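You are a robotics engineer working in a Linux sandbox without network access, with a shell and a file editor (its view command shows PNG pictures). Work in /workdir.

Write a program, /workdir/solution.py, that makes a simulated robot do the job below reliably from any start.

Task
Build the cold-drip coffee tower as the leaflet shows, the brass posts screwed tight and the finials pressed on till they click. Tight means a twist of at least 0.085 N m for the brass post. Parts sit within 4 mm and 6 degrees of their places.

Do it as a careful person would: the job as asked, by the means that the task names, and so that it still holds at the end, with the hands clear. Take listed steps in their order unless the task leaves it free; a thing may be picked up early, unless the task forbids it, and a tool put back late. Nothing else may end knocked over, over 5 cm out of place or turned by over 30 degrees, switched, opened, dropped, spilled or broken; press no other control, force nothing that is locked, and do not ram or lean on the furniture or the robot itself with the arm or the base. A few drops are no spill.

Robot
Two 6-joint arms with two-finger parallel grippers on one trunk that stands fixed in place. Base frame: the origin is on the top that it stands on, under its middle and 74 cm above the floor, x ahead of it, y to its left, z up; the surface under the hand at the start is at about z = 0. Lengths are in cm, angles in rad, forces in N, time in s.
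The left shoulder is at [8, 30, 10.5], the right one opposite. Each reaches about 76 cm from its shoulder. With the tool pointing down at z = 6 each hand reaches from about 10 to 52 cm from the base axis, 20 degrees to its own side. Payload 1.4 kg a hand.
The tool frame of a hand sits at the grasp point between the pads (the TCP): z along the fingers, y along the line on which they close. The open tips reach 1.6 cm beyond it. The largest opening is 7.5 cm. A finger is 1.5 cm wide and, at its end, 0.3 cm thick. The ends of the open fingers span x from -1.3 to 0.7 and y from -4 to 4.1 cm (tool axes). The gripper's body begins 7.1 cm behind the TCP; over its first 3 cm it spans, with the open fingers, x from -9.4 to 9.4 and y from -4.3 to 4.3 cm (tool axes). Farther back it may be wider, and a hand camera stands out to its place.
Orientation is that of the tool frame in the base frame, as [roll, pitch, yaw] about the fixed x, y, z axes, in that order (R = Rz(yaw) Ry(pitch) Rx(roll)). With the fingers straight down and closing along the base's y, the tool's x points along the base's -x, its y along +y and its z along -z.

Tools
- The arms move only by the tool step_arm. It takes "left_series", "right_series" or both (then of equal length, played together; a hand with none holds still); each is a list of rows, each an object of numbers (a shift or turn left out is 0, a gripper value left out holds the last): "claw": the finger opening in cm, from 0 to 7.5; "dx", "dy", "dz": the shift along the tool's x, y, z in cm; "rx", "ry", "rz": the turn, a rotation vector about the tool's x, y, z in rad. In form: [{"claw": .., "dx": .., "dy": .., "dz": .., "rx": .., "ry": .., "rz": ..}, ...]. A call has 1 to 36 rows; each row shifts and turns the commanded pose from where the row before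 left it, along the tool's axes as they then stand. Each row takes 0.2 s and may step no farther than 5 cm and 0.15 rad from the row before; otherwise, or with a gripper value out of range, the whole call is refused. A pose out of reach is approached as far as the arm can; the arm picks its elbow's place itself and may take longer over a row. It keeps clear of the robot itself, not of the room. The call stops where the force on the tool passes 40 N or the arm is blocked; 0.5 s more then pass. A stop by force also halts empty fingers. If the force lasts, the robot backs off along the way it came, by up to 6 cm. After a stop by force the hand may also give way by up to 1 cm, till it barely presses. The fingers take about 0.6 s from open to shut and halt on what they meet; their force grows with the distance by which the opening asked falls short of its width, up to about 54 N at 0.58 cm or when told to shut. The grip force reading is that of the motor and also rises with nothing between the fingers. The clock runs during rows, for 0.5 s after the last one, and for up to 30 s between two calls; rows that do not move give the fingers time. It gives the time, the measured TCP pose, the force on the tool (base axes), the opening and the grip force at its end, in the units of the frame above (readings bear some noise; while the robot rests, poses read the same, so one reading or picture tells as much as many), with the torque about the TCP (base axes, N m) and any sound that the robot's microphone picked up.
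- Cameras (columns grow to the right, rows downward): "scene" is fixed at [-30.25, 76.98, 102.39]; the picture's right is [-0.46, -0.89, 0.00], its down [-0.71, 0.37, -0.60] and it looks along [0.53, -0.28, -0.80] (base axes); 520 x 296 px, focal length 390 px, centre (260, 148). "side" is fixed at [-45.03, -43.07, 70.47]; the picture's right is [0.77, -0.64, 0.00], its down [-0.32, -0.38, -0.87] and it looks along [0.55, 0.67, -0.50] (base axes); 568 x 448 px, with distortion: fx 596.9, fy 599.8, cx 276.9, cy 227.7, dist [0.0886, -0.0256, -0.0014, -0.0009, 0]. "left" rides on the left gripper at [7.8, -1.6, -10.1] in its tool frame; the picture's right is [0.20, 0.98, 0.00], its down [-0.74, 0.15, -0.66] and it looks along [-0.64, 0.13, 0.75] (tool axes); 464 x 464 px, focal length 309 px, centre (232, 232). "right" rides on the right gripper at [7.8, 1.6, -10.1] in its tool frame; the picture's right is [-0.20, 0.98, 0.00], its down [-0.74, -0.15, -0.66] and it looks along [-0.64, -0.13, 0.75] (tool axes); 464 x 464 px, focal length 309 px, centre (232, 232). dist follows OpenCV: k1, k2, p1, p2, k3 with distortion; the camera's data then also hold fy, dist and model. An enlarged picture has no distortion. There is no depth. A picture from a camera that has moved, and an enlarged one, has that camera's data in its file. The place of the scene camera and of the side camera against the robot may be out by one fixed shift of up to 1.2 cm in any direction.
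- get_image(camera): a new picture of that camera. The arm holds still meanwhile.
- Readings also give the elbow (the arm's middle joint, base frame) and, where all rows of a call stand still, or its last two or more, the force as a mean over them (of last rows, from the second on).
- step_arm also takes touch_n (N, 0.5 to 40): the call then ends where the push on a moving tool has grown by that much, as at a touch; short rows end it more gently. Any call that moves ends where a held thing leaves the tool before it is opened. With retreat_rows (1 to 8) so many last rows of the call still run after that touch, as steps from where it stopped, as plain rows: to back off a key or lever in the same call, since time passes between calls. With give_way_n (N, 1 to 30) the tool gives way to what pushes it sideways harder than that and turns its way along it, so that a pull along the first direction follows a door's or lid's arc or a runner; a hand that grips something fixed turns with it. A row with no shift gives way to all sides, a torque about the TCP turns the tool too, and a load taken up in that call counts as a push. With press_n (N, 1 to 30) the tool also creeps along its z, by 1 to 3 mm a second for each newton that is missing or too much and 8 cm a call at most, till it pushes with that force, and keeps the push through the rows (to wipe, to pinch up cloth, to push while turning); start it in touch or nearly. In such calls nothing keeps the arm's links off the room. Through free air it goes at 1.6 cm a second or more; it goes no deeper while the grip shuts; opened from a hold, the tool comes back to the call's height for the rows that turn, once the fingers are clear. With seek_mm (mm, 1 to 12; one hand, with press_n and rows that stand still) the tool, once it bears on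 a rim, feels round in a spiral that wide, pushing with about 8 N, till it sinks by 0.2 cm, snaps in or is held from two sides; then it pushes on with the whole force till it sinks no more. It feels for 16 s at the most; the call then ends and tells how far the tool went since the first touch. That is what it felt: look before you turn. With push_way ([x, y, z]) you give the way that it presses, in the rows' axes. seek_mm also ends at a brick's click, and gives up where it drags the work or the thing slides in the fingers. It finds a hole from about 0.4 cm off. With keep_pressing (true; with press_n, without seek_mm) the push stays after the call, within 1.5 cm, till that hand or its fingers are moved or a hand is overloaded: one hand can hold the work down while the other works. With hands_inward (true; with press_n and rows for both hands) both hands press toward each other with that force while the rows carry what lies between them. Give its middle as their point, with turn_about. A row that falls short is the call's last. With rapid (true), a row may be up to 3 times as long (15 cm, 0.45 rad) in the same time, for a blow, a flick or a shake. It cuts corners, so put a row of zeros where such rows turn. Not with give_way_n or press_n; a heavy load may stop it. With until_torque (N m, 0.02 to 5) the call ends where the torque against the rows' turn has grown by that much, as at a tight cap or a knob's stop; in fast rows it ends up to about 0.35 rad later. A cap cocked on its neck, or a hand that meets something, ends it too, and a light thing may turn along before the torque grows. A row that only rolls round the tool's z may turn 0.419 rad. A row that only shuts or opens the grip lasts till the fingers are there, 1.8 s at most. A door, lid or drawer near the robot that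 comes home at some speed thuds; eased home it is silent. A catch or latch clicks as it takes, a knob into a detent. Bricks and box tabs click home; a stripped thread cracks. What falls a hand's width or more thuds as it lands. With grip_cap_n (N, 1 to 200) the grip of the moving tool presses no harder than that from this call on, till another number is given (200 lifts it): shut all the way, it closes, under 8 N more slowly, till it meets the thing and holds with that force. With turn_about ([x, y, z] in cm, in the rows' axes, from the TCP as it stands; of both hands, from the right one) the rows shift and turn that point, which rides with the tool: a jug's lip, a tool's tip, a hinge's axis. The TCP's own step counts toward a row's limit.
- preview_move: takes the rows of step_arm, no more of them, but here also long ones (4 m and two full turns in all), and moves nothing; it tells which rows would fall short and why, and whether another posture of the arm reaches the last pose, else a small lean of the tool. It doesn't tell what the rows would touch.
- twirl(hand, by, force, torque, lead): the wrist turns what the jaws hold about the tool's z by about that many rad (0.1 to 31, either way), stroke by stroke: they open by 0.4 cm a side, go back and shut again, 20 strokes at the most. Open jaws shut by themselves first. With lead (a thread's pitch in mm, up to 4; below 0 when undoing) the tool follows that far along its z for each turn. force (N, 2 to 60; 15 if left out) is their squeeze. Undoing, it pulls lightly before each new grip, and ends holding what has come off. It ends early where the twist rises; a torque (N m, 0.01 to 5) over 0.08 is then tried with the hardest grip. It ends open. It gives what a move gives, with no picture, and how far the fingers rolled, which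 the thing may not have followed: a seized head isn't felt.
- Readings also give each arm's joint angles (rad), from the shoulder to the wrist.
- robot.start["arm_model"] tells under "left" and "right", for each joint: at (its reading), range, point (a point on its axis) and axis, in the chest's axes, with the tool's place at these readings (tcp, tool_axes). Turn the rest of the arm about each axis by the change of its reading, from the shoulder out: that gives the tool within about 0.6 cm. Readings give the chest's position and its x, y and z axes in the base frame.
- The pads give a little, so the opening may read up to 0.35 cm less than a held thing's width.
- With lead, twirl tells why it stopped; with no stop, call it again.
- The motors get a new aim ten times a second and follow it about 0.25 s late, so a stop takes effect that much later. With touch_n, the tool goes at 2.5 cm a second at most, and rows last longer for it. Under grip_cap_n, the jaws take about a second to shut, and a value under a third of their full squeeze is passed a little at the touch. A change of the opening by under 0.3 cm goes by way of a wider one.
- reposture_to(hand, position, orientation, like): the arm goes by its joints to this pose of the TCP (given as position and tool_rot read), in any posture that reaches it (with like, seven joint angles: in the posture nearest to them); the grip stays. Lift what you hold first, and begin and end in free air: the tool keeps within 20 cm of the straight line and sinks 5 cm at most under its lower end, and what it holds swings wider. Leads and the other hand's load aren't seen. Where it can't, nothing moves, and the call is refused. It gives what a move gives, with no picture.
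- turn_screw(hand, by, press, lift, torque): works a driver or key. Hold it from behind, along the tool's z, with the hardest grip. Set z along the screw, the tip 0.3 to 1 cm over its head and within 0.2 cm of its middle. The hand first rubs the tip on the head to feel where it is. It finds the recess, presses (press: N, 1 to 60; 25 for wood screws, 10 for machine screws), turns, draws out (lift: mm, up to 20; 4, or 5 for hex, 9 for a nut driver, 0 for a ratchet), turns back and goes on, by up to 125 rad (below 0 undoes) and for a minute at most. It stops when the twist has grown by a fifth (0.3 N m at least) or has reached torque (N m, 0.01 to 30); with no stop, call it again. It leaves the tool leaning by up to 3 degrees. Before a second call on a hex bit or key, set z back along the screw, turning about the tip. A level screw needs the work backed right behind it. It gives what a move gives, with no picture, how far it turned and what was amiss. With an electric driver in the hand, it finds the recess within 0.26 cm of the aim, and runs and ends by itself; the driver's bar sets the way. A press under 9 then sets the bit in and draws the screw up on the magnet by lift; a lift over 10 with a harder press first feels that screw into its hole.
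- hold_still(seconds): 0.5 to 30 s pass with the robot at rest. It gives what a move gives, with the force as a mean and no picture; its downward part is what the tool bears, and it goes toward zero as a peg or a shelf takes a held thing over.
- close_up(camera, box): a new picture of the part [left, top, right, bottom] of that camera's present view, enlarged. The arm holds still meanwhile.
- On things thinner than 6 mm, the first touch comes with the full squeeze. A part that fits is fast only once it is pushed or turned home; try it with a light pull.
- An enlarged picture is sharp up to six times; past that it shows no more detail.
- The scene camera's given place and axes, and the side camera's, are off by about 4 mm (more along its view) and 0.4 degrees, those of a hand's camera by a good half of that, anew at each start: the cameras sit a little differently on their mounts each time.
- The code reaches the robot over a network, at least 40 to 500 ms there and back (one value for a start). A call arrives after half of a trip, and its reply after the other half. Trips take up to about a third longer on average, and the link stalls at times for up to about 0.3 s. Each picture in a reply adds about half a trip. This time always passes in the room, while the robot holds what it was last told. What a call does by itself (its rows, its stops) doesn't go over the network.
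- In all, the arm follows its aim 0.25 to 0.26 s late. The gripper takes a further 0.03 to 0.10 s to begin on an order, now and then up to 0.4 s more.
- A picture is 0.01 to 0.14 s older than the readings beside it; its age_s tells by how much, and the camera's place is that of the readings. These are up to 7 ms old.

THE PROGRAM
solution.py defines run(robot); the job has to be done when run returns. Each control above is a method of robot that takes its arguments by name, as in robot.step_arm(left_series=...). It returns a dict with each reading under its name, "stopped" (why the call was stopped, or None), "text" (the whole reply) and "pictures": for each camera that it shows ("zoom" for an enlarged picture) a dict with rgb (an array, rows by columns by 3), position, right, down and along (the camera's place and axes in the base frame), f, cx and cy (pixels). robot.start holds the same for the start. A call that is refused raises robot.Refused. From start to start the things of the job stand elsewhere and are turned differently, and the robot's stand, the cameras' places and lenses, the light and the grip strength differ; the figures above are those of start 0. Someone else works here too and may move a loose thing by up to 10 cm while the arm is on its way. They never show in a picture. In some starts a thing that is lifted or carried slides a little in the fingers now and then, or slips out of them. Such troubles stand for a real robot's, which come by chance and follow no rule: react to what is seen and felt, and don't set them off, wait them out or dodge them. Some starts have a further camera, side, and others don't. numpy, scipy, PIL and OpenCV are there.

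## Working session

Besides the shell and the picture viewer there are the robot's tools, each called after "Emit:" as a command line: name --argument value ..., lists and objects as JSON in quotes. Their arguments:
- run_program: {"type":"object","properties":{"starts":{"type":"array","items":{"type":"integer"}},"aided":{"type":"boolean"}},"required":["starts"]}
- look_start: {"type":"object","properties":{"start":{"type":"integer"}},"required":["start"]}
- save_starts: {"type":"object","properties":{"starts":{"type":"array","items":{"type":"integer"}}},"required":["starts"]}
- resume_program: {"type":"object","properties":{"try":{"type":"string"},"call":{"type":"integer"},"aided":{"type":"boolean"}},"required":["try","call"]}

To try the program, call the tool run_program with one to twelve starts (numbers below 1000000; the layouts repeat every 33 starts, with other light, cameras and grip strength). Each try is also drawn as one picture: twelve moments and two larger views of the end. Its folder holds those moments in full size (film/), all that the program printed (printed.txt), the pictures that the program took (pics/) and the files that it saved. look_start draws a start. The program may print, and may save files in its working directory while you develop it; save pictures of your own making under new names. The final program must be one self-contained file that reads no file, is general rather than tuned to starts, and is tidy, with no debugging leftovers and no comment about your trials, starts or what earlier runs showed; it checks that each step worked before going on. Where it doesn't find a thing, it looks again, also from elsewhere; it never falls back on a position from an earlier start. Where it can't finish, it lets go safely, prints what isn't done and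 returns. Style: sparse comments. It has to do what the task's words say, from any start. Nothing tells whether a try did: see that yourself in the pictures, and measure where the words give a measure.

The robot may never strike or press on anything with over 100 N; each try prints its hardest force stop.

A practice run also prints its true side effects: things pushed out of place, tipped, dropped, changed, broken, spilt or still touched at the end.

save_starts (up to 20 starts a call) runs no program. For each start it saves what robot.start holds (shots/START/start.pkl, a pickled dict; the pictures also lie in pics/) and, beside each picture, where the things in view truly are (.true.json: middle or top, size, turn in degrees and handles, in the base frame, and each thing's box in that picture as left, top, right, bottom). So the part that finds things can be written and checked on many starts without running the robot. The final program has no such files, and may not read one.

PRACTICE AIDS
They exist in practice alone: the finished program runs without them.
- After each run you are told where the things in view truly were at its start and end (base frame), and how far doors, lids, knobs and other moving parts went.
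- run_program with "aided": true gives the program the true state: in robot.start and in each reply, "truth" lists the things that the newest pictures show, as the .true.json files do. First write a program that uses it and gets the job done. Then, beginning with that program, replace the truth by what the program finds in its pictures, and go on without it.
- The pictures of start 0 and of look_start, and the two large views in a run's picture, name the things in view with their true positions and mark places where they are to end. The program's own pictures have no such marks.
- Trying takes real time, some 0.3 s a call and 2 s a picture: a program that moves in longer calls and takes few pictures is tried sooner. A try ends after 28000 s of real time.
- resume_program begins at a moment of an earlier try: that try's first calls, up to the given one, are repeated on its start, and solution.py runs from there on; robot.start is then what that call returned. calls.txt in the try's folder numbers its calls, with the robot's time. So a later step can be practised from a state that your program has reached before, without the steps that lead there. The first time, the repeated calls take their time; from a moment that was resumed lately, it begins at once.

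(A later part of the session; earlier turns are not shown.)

```bash
cd /workdir; ls; wc -l src/*.py; cat src/a_geom.py src/b_est.py
```

```text
data
dev
my
pics
runs
shots
solution.py
src
start0
  320 src/a_geom.py
  252 src/b_est.py
  123 src/c_arm.py
  119 src/d_see.py
  162 src/e_plan.py
  408 src/f_bench.py
 1384 total
"""Builds the cold-drip coffee tower.

Every part is a known solid of revolution. One Kalman filter holds the poses of the parts, the cameras and the
errors of both arms, and is corrected by matching the parts' outlines to edges in the pictures. Each part is
looked at, gripped, lined up by sight over its seat, set down by feel and checked. Lengths are in cm.
"""
import copy
import itertools

import cv2
import numpy as np
from numpy.linalg import norm
from scipy.linalg import block_diag
from scipy.optimize import linear_sum_assignment
from scipy.spatial import ConvexHull
from scipy.spatial.transform import Rotation

DEG = np.pi / 180
UP = np.array([0.0, 0.0, 1.0])


# ---------------------------------------------------------------- rigid motions

def rot(vector):
    return cv2.Rodrigues(np.array(vector, float))[0]


def rotvec(R):
    return Rotation.from_matrix(R).as_rotvec()


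def rx(a):
    c, s = np.cos(a), np.sin(a)
    return np.array([[1, 0, 0], [0, c, -s], [0, s, c]])


def ry(a):
    c, s = np.cos(a), np.sin(a)
    return np.array([[c, 0, s], [0, 1, 0], [-s, 0, c]])


def rz(a):
    c, s = np.cos(a), np.sin(a)
    return np.array([[c, -s, 0], [s, c, 0], [0, 0, 1]])


def frame(R=np.eye(3), p=(0, 0, 0)):
    M = np.eye(4)
    M[:3, :3], M[:3, 3] = R, p
    return M


def at(p, yaw=0.0):
    return frame(rz(yaw), p)


def inverse(M):
    return frame(M[:3, :3].T, -M[:3, :3].T @ M[:3, 3])


def apply(M, X):
    return np.asarray(X, float) @ M[:3, :3].T + M[:3, 3]


def raised(M, height):
    return frame(M[:3, :3], M[:3, 3] + UP * height)


def about(point, vector):
    R = rot(vector)
    return frame(R, point - R @ point)


def between(A, B, u):
    return frame(A[:3, :3] @ rot(u * rotvec(A[:3, :3].T @ B[:3, :3])), A[:3, 3] + u * (B[:3, 3] - A[:3, 3]))


def skew(p):
    return np.array([[0, -p[2], p[1]], [p[2], 0, -p[0]], [-p[1], p[0], 0]])


def adjoint(M):
    """Carries a small motion (shift, turn) from the frame M to the frame that M is given in."""
    A = np.zeros((6, 6))
    A[:3, :3] = A[3:, 3:] = M[:3, :3]
    A[:3, 3:] = skew(M[:3, 3]) @ M[:3, :3]
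    return A


def wrap(angle, period=2 * np.pi):
    return (angle + period / 2) % period - period / 2


def yaw_of(M):
    return np.arctan2(M[1, 0], M[0, 0])


def tilt_of(M):
    return np.arccos(np.clip(M[2, 2], -1, 1))


def unit(v):
    return v / (norm(v, axis=-1, keepdims=True) + 1e-12)


def circle(radius, count):
    a = np.arange(count) * 2 * np.pi / count
    return radius * np.c_[np.cos(a), np.sin(a)]


# ---------------------------------------------------------------- the arms

SIDES = {'left': 1, 'right': -1}
WRIST_TO_TOOL = np.array([[0, 0, 1.0], [0, 1, 0], [-1, 0, 0]])
TCP_OFFSET = np.array([4.4, 0, 16.63])
UPPER_ARM, FOREARM, WRIST = 26.4, np.array([24.5, 0, 6.0]), 7.4
LIMITS = np.array([[-2.58, 2.58], [-1.535, 2.059], [-1.535, 1.483], [-1.535, 1.535], [-1.535, 1.535], [-2.059, 2.059]])
OPEN = 7.5


def foot_of(side):
    return np.array([6, 30.0 * SIDES[side], 10.5])


def links(side, q):
    """The frames of the six joints and of the tool."""
    turns = (rz(q[0]), ry(q[1]), ry(q[2]), ry(q[3]), rz(q[4]), rx(q[5]), WRIST_TO_TOOL)
    shifts = (foot_of(side), (2, 0, 0), (0, 0, UPPER_ARM), FOREARM, (WRIST, 0, 0), (0, 0, 0), WRIST_TO_TOOL @ TCP_OFFSET)
    return list(itertools.accumulate(map(frame, turns, shifts), np.matmul))


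def joint_twists(frames):
    axes = np.array([M[:3, k] for M, k in zip(frames, (2, 1, 1, 1, 2, 0))])
    return np.c_[np.cross([M[:3, 3] for M in frames[:6]], axes), axes].T


def joints_for(side, M):
    """The joint angles that put the tool at M, or None."""
    w = M[:3, 3] - M[:3, :3] @ TCP_OFFSET - foot_of(side)
    swing = np.arctan2(w[1], w[0])
    N = rz(-swing) @ M[:3, :3] @ WRIST_TO_TOOL.T
    pitch = np.arctan2(-N[2, 0], N[0, 0])
    u, v = np.hypot(w[0], w[1]) - 2 - WRIST * np.cos(pitch), w[2] + WRIST * np.sin(pitch)
    d = np.hypot(u, v)
    c = (UPPER_ARM ** 2 + d * d - FOREARM @ FOREARM) / (2 * UPPER_ARM * d)
    if abs(c) > 1:
        return None
    shoulder = np.arctan2(u, v) - np.arccos(c)
    fore = np.arctan2(UPPER_ARM * np.cos(shoulder) - v, u - UPPER_ARM * np.sin(shoulder)) + np.arctan2(FOREARM[2], FOREARM[0])
    return np.array([swing, shoulder, fore - shoulder, pitch - fore, np.arcsin(np.clip(N[1, 0], -1, 1)),
                     np.arctan2(-N[1, 2], N[1, 1])])


def slack(q):
    return -1.0 if q is None else min((q - LIMITS[:, 0]).min(), (LIMITS[:, 1] - q).min())


def hand_pose(p, heading, lean):
    """The tool at p with its closing line level and its fingers leaning towards heading."""
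    return frame(rz(heading) @ ry(np.pi / 2 - lean) @ WRIST_TO_TOOL, p)


def heading_of(M):
    return np.arctan2(-M[0, 1], M[1, 1])


def bearing(side, p):
    return np.arctan2(*(np.asarray(p)[:2] - foot_of(side)[:2])[::-1])


class Block:
    """A convex piece of the robot or the room."""

    def __init__(self, corners):
        self.corners = np.array(corners, float)
        hull = ConvexHull(self.corners)
        self.corners, self.planes = self.corners[hull.vertices], np.unique(np.round(hull.equations, 5), axis=0)
        self.centre = (self.corners.min(0) + self.corners.max(0)) / 2
        self.radius = norm(self.corners - self.centre, axis=1).max()
        edges = np.vstack([np.linspace(*hull.points[face[[k, k - 1]]], 20) for face in hull.simplices for k in range(3)])
        self.samples = edges[np.unique(np.round(edges / 2.5), axis=0, return_index=True)[1]]

    def distance(self, X):
        return (X @ self.planes[:, :3].T + self.planes[:, 3]).max(1)

    def hides(self, X, eye, margin):
        a = X @ self.planes[:, :3].T + self.planes[:, 3] - margin
        b = self.planes[:, :3] @ eye + self.planes[:, 3] - margin
        if b.max() < 1:
            return np.zeros(len(X), bool)
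        with np.errstate(all='ignore'):
            t = a / (a - b)
        enter, leave = np.where(a > 0, t, 0).max(1), np.where(b > 0, t, 1).min(1)
        return (enter < leave) & ~((a > 0) & (b > 0)).any(1)


def box(x, y, z):
    return list(itertools.product(x, y, z))


def rod(a, b, radius):
    a, b = np.array(a, float), np.array(b, float)
    across = np.linalg.svd((b - a)[None])[2][1:]
    return [p + r for p in (a, b) for r in circle(radius * 1.05, 8) @ across]


def finger(sign):
    tip, waist, root = box((-0.6, 0.7), (0, 0.3), [1.6]), box((-3.2, 0.7), (0, 0.8), [-1.1]), box((-8.6, 0.7), (0.1, 2.7), [-6.3])
    return [Block(np.array(piece) * [1, sign, 1]) for piece in (tip + waist, waist + root)]


FINGERS = {1: finger(1), -1: finger(-1)}
PALM = [Block(box((-9.4, 1.0), (-4.8, 4.8), (-9.0, -6.3))), Block(rod((-4.4, 0, -9), (-4.4, 0, -20), 3.4))]
HAND_CAMERA = {side: [Block(box((7.3, 10.2), (-1.6 * s - 1.4, -1.6 * s + 1.4), (-12.7, -9.7))),
                      Block(rod((0, 0, -9), (8.7, -1.6 * s, -11.6), 0.9))] for side, s in SIDES.items()}
LINK_BLOCKS = [Block(rod((0, 0, -10.4), (1, 0, 3.6), 4.8)), Block(box((-3.6, 3.6), (-4.2, 4.2), (0, 30))),
               Block(box((-3.5, 8), (-4.2, 4.2), (-3.6, 8.5)) + box([27.5], (-3.6, 3.6), (2.8, 9.4))),
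               Block(box((-2, 11), (-4.2, 4.2), (-3.4, 3.6)) + box((3.5, 11), (-3.2, 3.2), [10]))]


def arm_blocks(side, frames, width):
    """The pieces of an arm, each with its frame."""
    tool = frames[6]
    pieces = [(block, tool @ at((0, sign * width / 2, 0))) for sign in (1, -1) for block in FINGERS[sign]]
    return pieces + [(block, tool) for block in PALM + HAND_CAMERA[side]] + list(zip(LINK_BLOCKS, frames))


MAST = [Block(rod((0, 0, 0), (0, 0, 9), 5.4)), Block(rod((1, 0, 8), (-16, 0, 55), 2.6)), Block(box((-19, -6), (-6, 6), (54, 68)))]


# ---------------------------------------------------------------- the parts

def solid(z0, z1, r0, r1=None, bore=0.0, edges='bts', xy=(0, 0)):
    """A frustum. Its edges that show: b bottom, t top, s sides, i top of the bore, j bottom of the bore."""
    return (*xy, z0, z1, r0, r0 if r1 is None else r1, bore, edges)


def post(shoulder):
    return [solid(0, shoulder, 0.85), solid(shoulder, shoulder + 1.77, 0.4, edges='bs'),
            solid(shoulder + 1.77, shoulder + 2.2, 0.4, 0.23, edges='ts')]


def cap(radius, bore):
    return [solid(0, 0.7, radius - 0.4, bore=bore, edges='bs'), solid(0.7, 1.7, radius, bore=bore, edges='btsi')]


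def footed_glass(radius, foot, height):
    return [solid(0, foot, 1.72, edges='bs'), solid(foot, height, radius, bore=radius - 0.25, edges='btsi')]


BOLTS = circle(5.5, 3)
RACK = [(kind, (x, y, 0.8)) for kind, y in (('brass', -2.8), ('black', 2.8)) for x in (-8.75, -3.25, 2.25)] + [('valve', (8.75, 0, 1.1))]
SHAPES = {
    'base': [solid(0, 1.25, 8.6, edges='b'), solid(1.25, 2.4, 8.6, bore=2.92, edges='btsij')]
    + [solid(2.4, 3.55, 0.29, edges='s', xy=xy) for xy in BOLTS],
    'deck': [solid(0, 1.0, 7.0, bore=2.0, edges='btsij')] + [solid(1.0, 1.0, 0.47, edges='t', xy=xy) for xy in BOLTS],
    'brass': post(9.6),
    'black': post(8.8),
    'valve': [solid(0, 1.7, 0.3, edges='s'), solid(1.7, 2.15, 0.9, edges='bt'), solid(2.15, 7.5, 0.26, edges='s'),
              solid(7.5, 9.0, 0.49, edges='bs'), solid(9.0, 9.4, 0.49, 0.3, edges='ts')],
    'finial': [solid(0, 1.55, 0.9, edges='bs'), solid(1.55, 2.2, 0.9, 0.51, edges='ts')],
    'beaker': [solid(0, 7.4, 2.8, bore=2.55, edges='btsi')],
    'narrow': footed_glass(2.4, 1.55, 6.6),
    'wide': footed_glass(2.9, 1.75, 7.2),
    'collar': cap(2.8, 1.2),
    'spreader': cap(2.4, 0.28),
    'lid': cap(2.9, 0.71),
    'filter': [solid(0, 0.3, 2.0, edges='bt'), solid(0.3, 2.6, 0.32, edges='s'), solid(2.6, 3.7, 0.54)],
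    'rack': [solid(0, 0.8, 3.4, xy=(x, y)) for x in (-8.75, -3.25, 2.25, 8.75) for y in (-2.8, 2.8)] + [solid(0.8, 2.8, 1.2, xy=(8.75, 0))],
}
GLASSES = ('beaker', 'narrow', 'wide')
HEIGHT = {kind: max(s[3] for s in shape) for kind, shape in SHAPES.items()}
RADIUS = {kind: max(s[4] for s in shape) for kind, shape in SHAPES.items()}


def outline(kind, eye, focal, gap):
    """Points on the edges that a part shows to the eye (in its own frame), and the edges' directions there."""
    points, ways = [], []
    for x, y, z0, z1, r0, r1, bore, edges in SHAPES[kind]:
        d = eye - [x, y, (z0 + z1) / 2]
        per_cm, level = focal / norm(d) / gap, np.hypot(d[0], d[1])
        for edge in edges:
            if edge == 's':
                cosine = ((r0 + r1) / 2 + (r1 - r0) / (z1 - z0) * d[2]) / level
                if abs(cosine) > 0.95:
                    continue
                count = int(np.clip((z1 - z0) * per_cm * level / norm(d), 1, 40))
                u = (np.arange(count)[:, None] + 0.5) / count * 0.9 + 0.05
                for a in np.arctan2(d[1], d[0]) + np.array([-1, 1]) * np.arccos(cosine):
                    low = np.array([x + r0 * np.cos(a), y + r0 * np.sin(a), z0])
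                    way = np.array([x + r1 * np.cos(a), y + r1 * np.sin(a), z1]) - low
                    points.append(low + u * way)
                    ways.append(np.tile(unit(way), (count, 1)))
            else:
                r, z = {'b': (r0, z0), 't': (r1, z1), 'i': (bore, z1), 'j': (bore, z0)}[edge]
                ring = circle(1, int(np.clip(6.3 * r * per_cm, 6, 140)))
                points.append(np.c_[[x, y] + r * ring, np.full(len(ring), z)])
                ways.append(np.c_[-ring[:, 1], ring[:, 0], np.zeros(len(ring))])
    return np.vstack(points), np.vstack(ways)


def hidden_by(kind, X, eye, margin=0.03):
    """Which points the part hides from the eye (all in its own frame)."""
    hidden, D = np.zeros(len(X), bool), eye - X
    for x, y, z0, z1, r0, r1, bore, _ in SHAPES[kind]:
        if z1 == z0:
            continue
        P, r = X[:, :2] - [x, y], min(r0, r1) - margin
        with np.errstate(all='ignore'):
            ta, tb = (z0 + margin - X[:, 2]) / D[:, 2], (z1 - margin - X[:, 2]) / D[:, 2]
            a, b = (D[:, :2] ** 2).sum(1), (P * D[:, :2]).sum(1)
            root = np.sqrt(b * b - a * ((P * P).sum(1) - r * r))
            enter = np.maximum(np.maximum(np.minimum(ta, tb), (-b - root) / a), 0)
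            leave = np.minimum(np.minimum(np.maximum(ta, tb), (-b + root) / a), 1)
            through = enter < leave
            if bore:
                ends = [norm(P + D[:, :2] * t[:, None], axis=1) for t in (enter, leave)]
                through &= np.maximum(*ends) > bore + margin
        hidden |= through
    return hidden


# ---------------------------------------------------------------- the estimate

class Filter:
    """The mean and covariance of everything that is not known exactly."""

    def __init__(self):
        self.x, self.P = np.zeros(0), np.zeros((0, 0))

    def grow(self, sigma):
        block = slice(len(self.x), len(self.x) + len(sigma))
        self.x, self.P = np.r_[self.x, np.zeros(len(sigma))], block_diag(self.P, np.diag(np.square(sigma)))
        return block

    def measure(self, G, residual, sigma):
        gain = self.P @ G.T @ np.linalg.inv(G @ self.P @ G.T + np.diag(np.square(sigma)))
        self.x, self.P = self.x + gain @ residual, self.P - gain @ G @ self.P

    def fade(self, block, keep, sigma):
        """Keeps that share of what is known of a block and adds fresh uncertainty."""
        self.x[block] *= keep
        self.P[block] *= np.reshape(keep, (-1, 1))
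        self.P[:, block] *= keep
        self.P[block, block] += np.diag(np.square(sigma))


def spread(xy, z, tilt, yaw):
    return np.array([xy, xy, z, tilt * DEG, tilt * DEG, yaw * DEG])


class Node:
    """A rigid thing, with an uncertain pose in its parent's frame."""

    def __init__(self, est, kind, local, sigma, parent=None):
        self.est, self.kind, self.local, self.parent = est, kind, local, parent
        self.block = est.grow(sigma)

    def relative(self):
        x = self.est.x[self.block]
        return self.local @ frame(rot(x[3:]), x[:3])

    def pose(self):
        return self.parent.pose() @ self.relative() if self.parent else self.relative()

    def position(self):
        return self.pose()[:3, 3]

    def jacobian(self):
        J = self.parent.jacobian() if self.parent else np.zeros((6, len(self.est.x)))
        J[:, self.block] += adjoint(self.pose())
        return J

    def loosen(self, sigma, about=None):
        """Lets it have moved, about its own frame or one given in its parent's."""
        A = np.eye(6) if about is None else adjoint(inverse(self.relative()) @ about)
        self.est.P[self.block, self.block] += A @ np.diag(np.square(sigma)) @ A.T

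    def reset(self, parent, local, sigma):
        self.parent, self.local = parent, local
        self.est.fade(self.block, 0.0, sigma)

    def attach(self, parent):
        """Changes the parent and keeps the pose, with all that is known of it."""
        M, J = self.pose(), self.jacobian()
        F = np.eye(len(self.est.x))
        F[self.block] = adjoint(inverse(M)) @ (J - parent.jacobian() if parent else J)
        self.est.P = F @ self.est.P @ F.T
        self.est.x[self.block] = 0
        self.parent, self.local = parent, inverse(parent.pose()) @ M if parent else M

    def motion_against(self, other, M):
        """How the state moves this node against the other, as a small motion of the frame M."""
        return adjoint(inverse(M)) @ (self.jacobian() - other.jacobian() if other else self.jacobian())


# ---------------------------------------------------------------- pictures

class Picture:
    def __init__(self, camera, data):
        self.camera, self.rgb = camera, np.asarray(data['rgb'], np.float32)
        self.focal = np.array([data['f'], data.get('fy', data['f'])])
        self.centre, self.size = np.array([data['cx'], data['cy']]), np.array(self.rgb.shape[1::-1])
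        self.smooth = cv2.GaussianBlur(self.rgb, (0, 0), 0.7)
        self.known = data.get('known', np.ones(self.rgb.shape[:2], bool))
        self.levels = {}

    def project(self, X, C=None):
        """Pixels and depths of points."""
        c = apply(inverse(self.camera.pose() if C is None else C), X)
        return c[..., :2] / np.maximum(c[..., 2:], 0.1) * self.focal + self.centre, c[..., 2]

    def on_plane(self, uv, z):
        C = self.camera.pose()
        rays = np.c_[(uv - self.centre) / self.focal, np.ones(len(uv))] @ C[:3, :3].T
        return C[:3, 3] + rays * ((z - C[2, 3]) / np.minimum(rays[:, 2], -1e-3))[:, None]

    def inside(self, uv, border=3):
        x, y = np.clip(uv, 0, self.size - 1).astype(int).T
        return ((uv > border) & (uv < self.size - border)).all(-1) & self.known[y, x]

    def steps(self, uv, normal, reach):
        """The offsets and strengths of the clearest edges across each point of an outline."""
        s = np.arange(-reach - 1, reach + 1.01, 0.5)
        along, profile = normal[:, ::-1] * [1, -1], 0
        for k in (-1.2, 0, 1.2):
            at_ = ((uv + k * along - 0.5)[:, None] + s[:, None] * normal[:, None]).astype(np.float32)
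            profile = profile + cv2.remap(self.smooth, at_, None, cv2.INTER_LINEAR, borderMode=cv2.BORDER_REPLICATE) / 3
        g = norm(profile[:, 2:] - profile[:, :-2], axis=2)
        a, b, c = g[:, :-2], g[:, 1:-1], g[:, 2:]
        strength = np.where((b >= a) & (b > c), b * b / (b * b + (2 + 0.025 * profile[:, 2:-2].mean(2)) ** 2), 0)
        offset = s[2:-2] + 0.25 * (a - c) / np.minimum(a - 2 * b + c, -1e-6)
        rank = strength * (1 + 0.05 * np.log1p(b))
        best = np.argsort(-rank, axis=1)[:, :4]
        return np.take_along_axis(offset, best, 1), np.take_along_axis(strength, best, 1)

    def edge_maps(self, scale):
        """Edge strength by direction (eight of them), in a copy of the picture shrunk by scale."""
        if scale not in self.levels:
            small = cv2.resize(self.rgb, None, fx=1 / scale, fy=1 / scale, interpolation=cv2.INTER_AREA)
            small = cv2.GaussianBlur(small, (0, 0), 0.9)
            gx, gy = cv2.Sobel(small, -1, 1, 0) / 8, cv2.Sobel(small, -1, 0, 1) / 8
            xx, xy, yy = (gx * gx).sum(2), (gx * gy).sum(2), (gy * gy).sum(2)
            floor = xx + yy + (2 + 0.025 * small.mean(2)) ** 2
            self.levels[scale] = np.array([np.maximum((xx - yy) * np.float32(np.cos(a)) + 2 * xy * np.float32(np.sin(a)), 0) / floor
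                                           for a in np.arange(8) * np.pi / 4])
        return self.levels[scale]


def direction_bin(normal):
    return np.round(np.arctan2(normal[..., 1], normal[..., 0]) * 8 / np.pi).astype(int) % 8


class Outline:
    """The edges of one part that one picture should show."""

    def __init__(self, picture, part, others, blocks, gap=3.5):
        self.picture, self.part = picture, part
        C, self.M = picture.camera.pose(), part.pose()
        eye = C[:3, 3]
        own_eye = apply(inverse(self.M), eye)
        local, way = outline(part.kind, own_eye, picture.focal[0], gap)
        X = apply(self.M, local)
        uv, depth = picture.project(X, C)
        shown = ~hidden_by(part.kind, local, own_eye)
        self.whole = shown.sum()
        keep = np.flatnonzero(shown & picture.inside(uv) & (depth > 2))
        for other, M in others:
            if other is not part and other.kind not in GLASSES and len(keep) and self.may_hide(other, M, eye):
                A = inverse(M)
                keep = keep[~hidden_by(other.kind, apply(A, X[keep]), apply(A, eye))]
        for block, M in blocks:
            if len(keep):
                A = inverse(M)
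                keep = keep[~block.hides(apply(A, X[keep]), apply(A, eye), 0.12)]
        X, self.uv, depth = X[keep], uv[keep], depth[keep]
        along = unit(picture.project(X + 0.01 * way[keep] @ self.M[:3, :3].T, C)[0] - self.uv)
        self.normal = along[:, ::-1] * [-1, 1]
        across = self.normal * picture.focal
        pull = np.c_[across, -((self.uv - picture.centre) * self.normal).sum(1)] / depth[:, None] @ C[:3, :3].T
        self.middle = X.mean(0) if len(X) else self.M[:3, 3]
        self.rows = np.c_[pull, np.cross(X - self.middle, pull)]
        self.G = part.motion_against(picture.camera, at(self.middle))
        self.ray = self.middle - eye
        self.quality = 0.0

    def may_hide(self, other, M, eye):
        mine, theirs = apply(self.M, UP * HEIGHT[self.part.kind] / 2) - eye, apply(M, UP * HEIGHT[other.kind] / 2) - eye
        sizes = [np.hypot(RADIUS[kind], HEIGHT[kind] / 2) for kind in (self.part.kind, other.kind)]
        return norm(unit(mine) - unit(theirs)) < 1.3 * (sizes[0] / norm(mine) + sizes[1] / norm(theirs))

    def model_error(self):
        pixel = norm(self.ray) / self.picture.focal[0]
        size = np.hypot(RADIUS[self.part.kind], HEIGHT[self.part.kind] / 2)
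        sideways = np.hypot(0.01, 0.15 * pixel)
        shift = sideways ** 2 * np.eye(3) + np.outer(self.ray, self.ray) * (sideways / size) ** 2
        return block_diag(shift, np.eye(3) * (sideways / size) ** 2)

    def pixel_jacobian(self):
        C = self.picture.camera.pose()
        c = self.ray @ C[:3, :3]
        return np.c_[np.eye(2), -c[:2] / c[2]] * self.picture.focal[:, None] / c[2] @ C[:3, :3].T @ self.G[:3]

    def best_shift(self, covariance):
        """Where the whole outline fits best, within three sigma of where it is expected."""
        reach = min(3 * np.sqrt(np.linalg.eigvalsh(covariance)[1]) + 2, 200)
        size = self.uv.std(0).min()
        scale = 2 ** int(np.clip(np.log2(max(min(reach / 8, size / 4), 1)), 0, 3))
        n = int(reach / scale) + 1
        maps = np.pad(self.picture.edge_maps(scale), ((0, 0), (n + 1, n + 1), (n + 1, n + 1)))
        score = sum(maps[k, y + 1:y + 2 * n + 2, x + 1:x + 2 * n + 2]
                    for (x, y), k in zip((self.uv / scale).astype(int), direction_bin(self.normal))) / len(self.uv)
        shifts = np.stack(np.meshgrid(*[np.arange(-n, n + 1.0) * scale] * 2), -1)
        distance = (shifts @ np.linalg.inv(covariance + np.eye(2) * scale ** 2) * shifts).sum(-1)
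        best = np.unravel_index(np.argmax(score - 0.01 * distance), score.shape)
        return shifts[best], score[best], scale


def fit_outlines(est, make, prior, reaches):
    """Moves the state till the outlines lie on edges. Returns them, with the covariance that follows."""
    x0, P0 = prior
    for reach in reaches:
        lines = make()
        if not lines:
            return [], P0
        G = np.vstack([line.G for line in lines])
        S = G @ P0 @ G.T + block_diag(*[line.model_error() for line in lines])
        mean, d = G @ (x0 - est.x), np.zeros(len(G))
        steps = [line.picture.steps(line.uv, line.normal, reach) for line in lines]
        for width in np.geomspace(reach / 2, 0.8, 7):
            H, b = [], []
            for line, (offset, strength), move in zip(lines, steps, d.reshape(-1, 6)):
                miss = offset - (line.rows @ move)[:, None]
                weight = strength * np.exp(-0.5 * (miss / width) ** 2)
                line.quality = weight.max(1).mean()
                weight = weight / (weight.sum(1, keepdims=True) + 0.25) / (0.9 * width) ** 2
                H.append(line.rows.T * weight.sum(1) @ line.rows)
                b.append(line.rows.T @ (weight * miss).sum(1))
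            H = block_diag(*H)
            K = np.linalg.inv(np.eye(len(G)) + H @ S)
            pull = K @ (np.concatenate(b) + H @ (d - mean))
            d = mean + S @ pull
        est.x = x0 + P0 @ G.T @ pull
    P = P0 - P0 @ G.T @ K @ H @ G @ P0
    return lines, (P + P.T) / 2


def track(est, pairs, parts, blocks, least=0.42, search=True):
    """Corrects the estimate by (picture, part) pairs. Returns the outlines; those under least were not used."""
    def outlines(chosen):
        others = [(part, part.pose()) for part in parts]
        lines = [Outline(picture, part, others, blocks) for picture, part in chosen]
        return [line for line in lines if len(line.uv) >= 8]

    prior = est.x.copy(), est.P.copy()
    for line in sorted(outlines(pairs if search else []), key=lambda line: -len(line.uv)):
        for line in outlines([(line.picture, line.part)]):
            G = line.pixel_jacobian()
            covariance = G @ est.P @ G.T
            if np.trace(covariance) > 1.5 ** 2:
                shift, score, scale = line.best_shift(covariance)
                if score > least:
                    est.measure(G, shift, [scale, scale])
    lines, P = fit_outlines(est, lambda: outlines(pairs), prior, (7 if search else 4, 3))
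    good = [line for line in lines if line.quality >= least]
    if len(good) < len(lines):
        again, P = fit_outlines(est, lambda: outlines([(line.picture, line.part) for line in good]), prior, (3,))
        lines = again + [line for line in lines if line not in good]
        if not again:
            est.x = prior[0]
    est.P = P
    return lines
```

```bash
cd /workdir; cat src/c_arm.py src/d_see.py
```

```text
# ---------------------------------------------------------------- the robot

FRICTION = np.array([1.5, 2.2, 2.7, 8.8, 8.0, 8.7]) * 1e-3
BACKLASH = np.array([2.5e-3, 0, 0, 0, 0, 0])
SLOP = spread(0.045, 0.045, 0.13, 0.13)
# joint offsets, shift and tilt of the foot, and the bend of four joints under the hand's weight
ARM_MEAN = np.r_[np.zeros(10), -0.014, 2.4e-4, 0, 3e-4, 3e-4]
ARM_SIGMA = np.r_[0.012, 0.012, 0.02, 0.055, 0.035, 0.035, 2, 2, 2, 0.003, 0.005, 1e-4, 1e-4, 3e-4, 4e-4]


def levers(frames):
    return np.r_[-UP, np.cross(apply(frames[6], (-4.4, 0, -9)), -UP)] @ joint_twists(frames)


class Arm:
    """An arm: its readings, its command and the errors that lie between the readings and its true pose."""

    def __init__(self, est, side, reply):
        self.est, self.side, self.foot = est, side, foot_of(side)
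        self.block, self.slop = est.grow(ARM_SIGMA), est.grow(SLOP)
        self.q, self.play, self.load = joints_for(side, hand_pose((40, 29.7 * SIDES[side], 13), 0, 0)), 0.0, None
        home = links(side, self.q)[6]
        est.measure((adjoint(at(-home[:3, 3])) @ self.jacobian())[:3], home[:3, 3] - self.position(), [0.2] * 3)
        self.read(reply)
        self.lose_command()

    def read(self, reply):
        side, s = self.side, SIDES[self.side]
        self.reading = frame(Rotation.from_euler('xyz', reply[side + '_tool_rot']).as_matrix(), reply[side + '_position'])
        a = reply[side + '_joint angles']
        q = np.array([-s * a[0], a[1], a[3] - np.pi / 2, a[4], s * (a[5] - np.pi / 2), -s * a[6]])
        other = joints_for(side, self.reading)
        if other is not None and norm(other - q) < 0.02:
            q = (q + other) / 2
        moved = norm(q - self.q)
        if moved > 1e-3:
            keep = 0.65 * np.exp(-moved / 0.5)
            self.est.fade(self.slop, keep, SLOP * np.sqrt(1 - keep ** 2))
        self.play = np.clip(self.play + (q - self.q)[0] / BACKLASH[0], -1, 1)
        self.q, self.width, self.force = q, reply[side + '_width'], np.array(reply[side + '_contact_force'])

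    def errors(self, frames):
        """The true frame of the foot, and how far the joints stand from their readings."""
        x = self.est.x[self.block] + ARM_MEAN
        return at(x[6:9]) @ about(self.foot, (x[9], x[10], 0)), x[:6] + np.r_[0, x[11:], 0] * levers(frames)

    def frames(self):
        stand, offsets = self.errors(links(self.side, self.q))
        return [stand @ M for M in links(self.side, self.q + offsets - BACKLASH * self.play)]

    def slop_frame(self):
        x = self.est.x[self.slop]
        return frame(rot(x[3:]), x[:3])

    def pose(self):
        return self.frames()[6] @ self.slop_frame()

    def position(self):
        return self.pose()[:3, 3]

    def jacobian(self):
        frames, J = self.frames(), np.zeros((6, len(self.est.x)))
        twists = joint_twists(frames)
        J[:, self.block] = np.c_[twists, adjoint(at(self.foot))[:, :5], (twists * levers(frames))[:, 1:5]]
        J[:, self.slop] = adjoint(frames[6])
        return J

    def aim(self, M):
        """The readings at which the tool truly lies at M, or None."""
        stand, offsets = self.errors(links(self.side, self.q))
        q = joints_for(self.side, inverse(stand) @ M @ inverse(self.slop_frame()))
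        return None if q is None else q - self.errors(links(self.side, q))[1]

    def rows(self, path):
        """The rows that lead through these joint angles, with each joint led by its friction and backlash."""
        rows, way, play, last = [], np.zeros(6), self.play, self.q - BACKLASH * self.play
        for q in path:
            way = np.clip(way + (q - last) / 2e-3, -1, 1)
            play = np.clip(play + 2 * (q - last)[0] / BACKLASH[0], -1, 1)
            M, last = links(self.side, q + FRICTION * way + BACKLASH * play)[6], q
            D = inverse(self.command) @ M
            pieces = int(max(norm(D[:3, 3]) / 4.9, norm(rotvec(D[:3, :3])) / 0.147)) + 1
            for A, B in itertools.pairwise(between(self.command, M, u) for u in np.linspace(0, 1, pieces + 1)):
                D = inverse(A) @ B
                rows.append(dict(zip(('dx', 'dy', 'dz', 'rx', 'ry', 'rz'), map(float, np.r_[D[:3, 3], rotvec(D[:3, :3])]))))
            self.command = frame(rot(rotvec(M[:3, :3])), M[:3, 3])
        self.expected = links(self.side, last + BACKLASH * play)[6]
        return rows

    def lose_command(self):
        """After a stop the command lies near the reading."""
        self.command, self.free_moves = self.reading, 0

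    def learn_command(self):
        """A free move that ends off its aim tells where the command really lies."""
        self.free_moves += 1
        self.command = between(self.command, self.reading @ inverse(self.expected) @ self.command, max(0.8 / self.free_moves, 0.2))

    def blocks(self):
        return arm_blocks(self.side, self.frames(), self.width)


def camera_pose(data):
    u, _, v = np.linalg.svd(np.array([data['right'], data['down'], data['along']]).T)
    return frame(u @ v, data['position'])


def stitched(tiles):
    """One picture from enlarged parts of the same view."""
    scale = [tiles[0]['f'] / tile['f'] for tile in tiles]
    corners = np.array([k * np.array([-t['cx'], -t['cy'], t['rgb'].shape[1] - t['cx'], t['rgb'].shape[0] - t['cy']])
                        for k, t in zip(scale, tiles)])
    low = corners[:, :2].min(0)
    size = tuple(int(n) for n in corners[:, 2:].max(0) - low)
    rgb, known = np.zeros((size[1], size[0], 3), np.uint8), np.zeros(size[::-1], bool)
    for k, tile, corner in zip(scale, tiles, corners):
        A = np.c_[np.eye(2) * k, corner[:2] - low + (k - 1) / 2]
        covered = cv2.warpAffine(np.ones(tile['rgb'].shape[:2], np.uint8), A, size, flags=cv2.INTER_NEAREST) > 0
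        rgb[covered] = cv2.warpAffine(np.ascontiguousarray(tile['rgb']), A, size, borderMode=cv2.BORDER_REPLICATE)[covered]
        known |= covered
    return dict(tiles[0], rgb=rgb, cx=-low[0], cy=-low[1], known=known)


# ---------------------------------------------------------------- finding things

# log(red / green), log(blue / green) and log(green), each against the table's: the mean and the spread
GLASS, STEEL = ((-0.11, 0.01, -0.28), (0.05, 0.07, 0.35)), ((0.01, -0.08, -0.25), (0.06, 0.16, 0.55))
BRASS, WALNUT = ((0.36, -1.4, -0.55), (0.18, 0.45, 0.45)), ((0.43, -0.48, -0.6), (0.13, 0.16, 0.45))
COLOURS = {
    'base': WALNUT, 'deck': WALNUT, 'brass': BRASS, 'valve': BRASS, 'finial': BRASS, 'filter': STEEL, 'spreader': STEEL,
    'beaker': GLASS, 'narrow': GLASS, 'wide': GLASS, 'lid': ((0.24, -0.44, -0.07), (0.08, 0.14, 0.3)),
    'black': ((0.05, -0.05, -1.8), (0.25, 0.25, 0.5)), 'collar': ((0.03, -0.05, -1.1), (0.1, 0.18, 0.55)),
}
STANDS_AT = {'deck': 1.4, **{kind: place[2] for kind, place in RACK}}
STEP, CELL = 0.3, 16
CORNER = np.array([-10.0, -72.0])
CELLS = np.array(list(itertools.product(range(18), range(35))))
SPOTS = np.c_[CORNER + (CELLS + 0.5) * CELL * STEP, np.full(len(CELLS), 1.0)]


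def tint(rgb):
    logs = np.log(rgb + 6)
    return np.stack([logs[..., 0] - logs[..., 1], logs[..., 2] - logs[..., 1], logs[..., 1]], -1)


def unhidden(X, eye, blocks, margin):
    clear = np.ones(len(X), bool)
    for block, M in blocks:
        A = inverse(M)
        clear[clear] = ~block.hides(apply(A, X[clear]), apply(A, eye), margin)
    return clear


def inner_points(kind):
    _, _, z0, z1, r, _, bore, _ = max(SHAPES[kind], key=lambda s: s[4] * (s[3] - s[2] + s[4] + s[6]))
    if kind == 'valve':
        return np.outer([2, 3.5, 5, 6.5, 7.9, 8.6], UP)
    if z1 - z0 > r:
        return np.c_[circle(0.3 * r, 8), np.linspace(z0, z1, 10)[1:-1]]
    return np.c_[circle((r + max(bore, 0.3 * r)) / 2, 8), np.full(8, z1)]


class Scan:
    """How well each kind of part, standing at each point of the table, fits one picture."""

    def __init__(self, picture, blocks, table, wanted):
        self.picture, self.C, self.table = picture, picture.camera.pose(), table
        eye = self.C[:3, 3]
        pixels = np.stack(np.meshgrid(*[np.arange(0, n, 6) + 3.0 for n in picture.size]), -1)
        clear = unhidden(picture.on_plane(pixels.reshape(-1, 2), 1.0), eye, blocks, 0.2).reshape(pixels.shape[:2])
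        self.clear = np.kron(clear, np.ones((6, 6), bool))[:picture.size[1], :picture.size[0]] & picture.known
        self.clear[[0, -1]] = self.clear[:, [0, -1]] = False
        uv, depth = picture.project(SPOTS, self.C)
        reach = 4 * picture.focal[0] / np.maximum(depth, 5)
        near = (np.abs(uv - picture.size / 2) < picture.size / 2 + reach[:, None]).all(1)
        self.cells = np.flatnonzero(wanted & near & (depth > 5) & (depth < 0.3 * picture.focal[0]))
        self.maps, self.tints = {}, tint(picture.smooth) - table

    def likeness(self, kind, x, y):
        mean, sigma = np.float32(COLOURS[kind])
        return np.exp(-0.3 * (((self.tints[y, x] - mean) / sigma) ** 2).sum(-1))

    def pixels(self, places, offsets):
        K = np.c_[np.diag(self.picture.focal), self.picture.centre]
        K = np.vstack([K, UP]) @ self.C[:3, :3].T
        h = np.float32(K @ (places - self.C[:3, 3]).T)[:, :, None] + np.float32(K @ offsets.T)[:, None]
        depth = np.maximum(h[2], 1)
        return [np.clip(h[k] / depth, 0, self.picture.size[k] - 1).astype(int) for k in (0, 1)]

    def colour(self, kind, places):
        x, y = self.pixels(places, inner_points(kind))
        seen = self.clear[y, x]
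        return (self.likeness(kind, x, y) * seen).sum(1) / np.maximum(seen.sum(1), 0.6 * seen.shape[1])

    def scores(self, kind):
        if kind not in self.maps:
            self.maps[kind] = scores = np.zeros((CELLS.max(0) + 1) * CELL, np.float32)
            grid = np.array(list(itertools.product(range(CELL), repeat=2)))
            for cell in self.cells:
                index = CELLS[cell] * CELL + grid
                places = np.c_[CORNER + index * STEP, np.full(len(index), STANDS_AT.get(kind, 0))]
                colour = self.colour(kind, places)
                likely = colour > 0.2
                if likely.any():
                    scores[tuple(index[likely].T)] = self.edges(kind, places[likely]) * np.sqrt(colour[likely])
        return self.maps[kind]

    def edges(self, kind, places):
        middle = places.mean(0)
        eye = self.C[:3, 3] - middle
        X, way = outline(kind, eye, norm(eye), 0.12 * max(RADIUS[kind], 2) + 0.1)
        shown = ~hidden_by(kind, X, eye) & (norm(X[:, :2], axis=1) > 6 if RADIUS[kind] > 6 else True)
        X, way = X[shown], way[shown]
        along = self.picture.project(middle + X + 0.01 * way, self.C)[0] - self.picture.project(middle + X, self.C)[0]
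        scale = 2 ** int(np.clip(np.log2(STEP * self.picture.focal[0] / norm(eye) / 1.6), 0, 2))
        maps = self.picture.edge_maps(scale)
        x, y = self.pixels(places, X)
        seen = self.clear[y, x]
        strength = maps[direction_bin(along[:, ::-1] * [-1, 1]), np.minimum(y // scale, maps.shape[1] - 1),
                        np.minimum(x // scale, maps.shape[2] - 1)]
        return (strength * seen).sum(1) / np.maximum(seen.sum(1), 0.75 * len(X))

    def peaks(self, kind, count):
        scores = self.scores(kind)
        index = np.argwhere((scores > 0.25) & (scores == cv2.dilate(scores, np.ones((9, 9)))))
        index = index[np.argsort(-scores[tuple(index.T)])[:count]]
        return [at((*(CORNER + i * STEP), STANDS_AT.get(kind, 0))) for i in index]

    def rack_poses(self, members):
        """The best fitting pose of the rack with these (kind, place) on it."""
        maps = {kind: cv2.dilate(self.scores(kind), np.ones((2, 2))) for kind in {kind for kind, _ in members}}
        poses = np.array([at((*peak[:2, 3], 0), yaw) @ at((-place[0], -place[1], 0)) for kind, place in members
                          for peak in self.peaks(kind, 4) for yaw in np.arange(0, 360, 2) * DEG])
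        if not len(poses):
            return []
        total = 0
        for kind, place in members:
            index = np.round(((poses @ np.r_[place, 1])[:, :2] - CORNER) / STEP).astype(int)
            total = total + maps[kind][tuple(np.clip(index, 0, np.array(maps[kind].shape) - 1).T)]
        return [poses[np.argmax(total)]] if total.max() > 0.25 * len(members) else []
```

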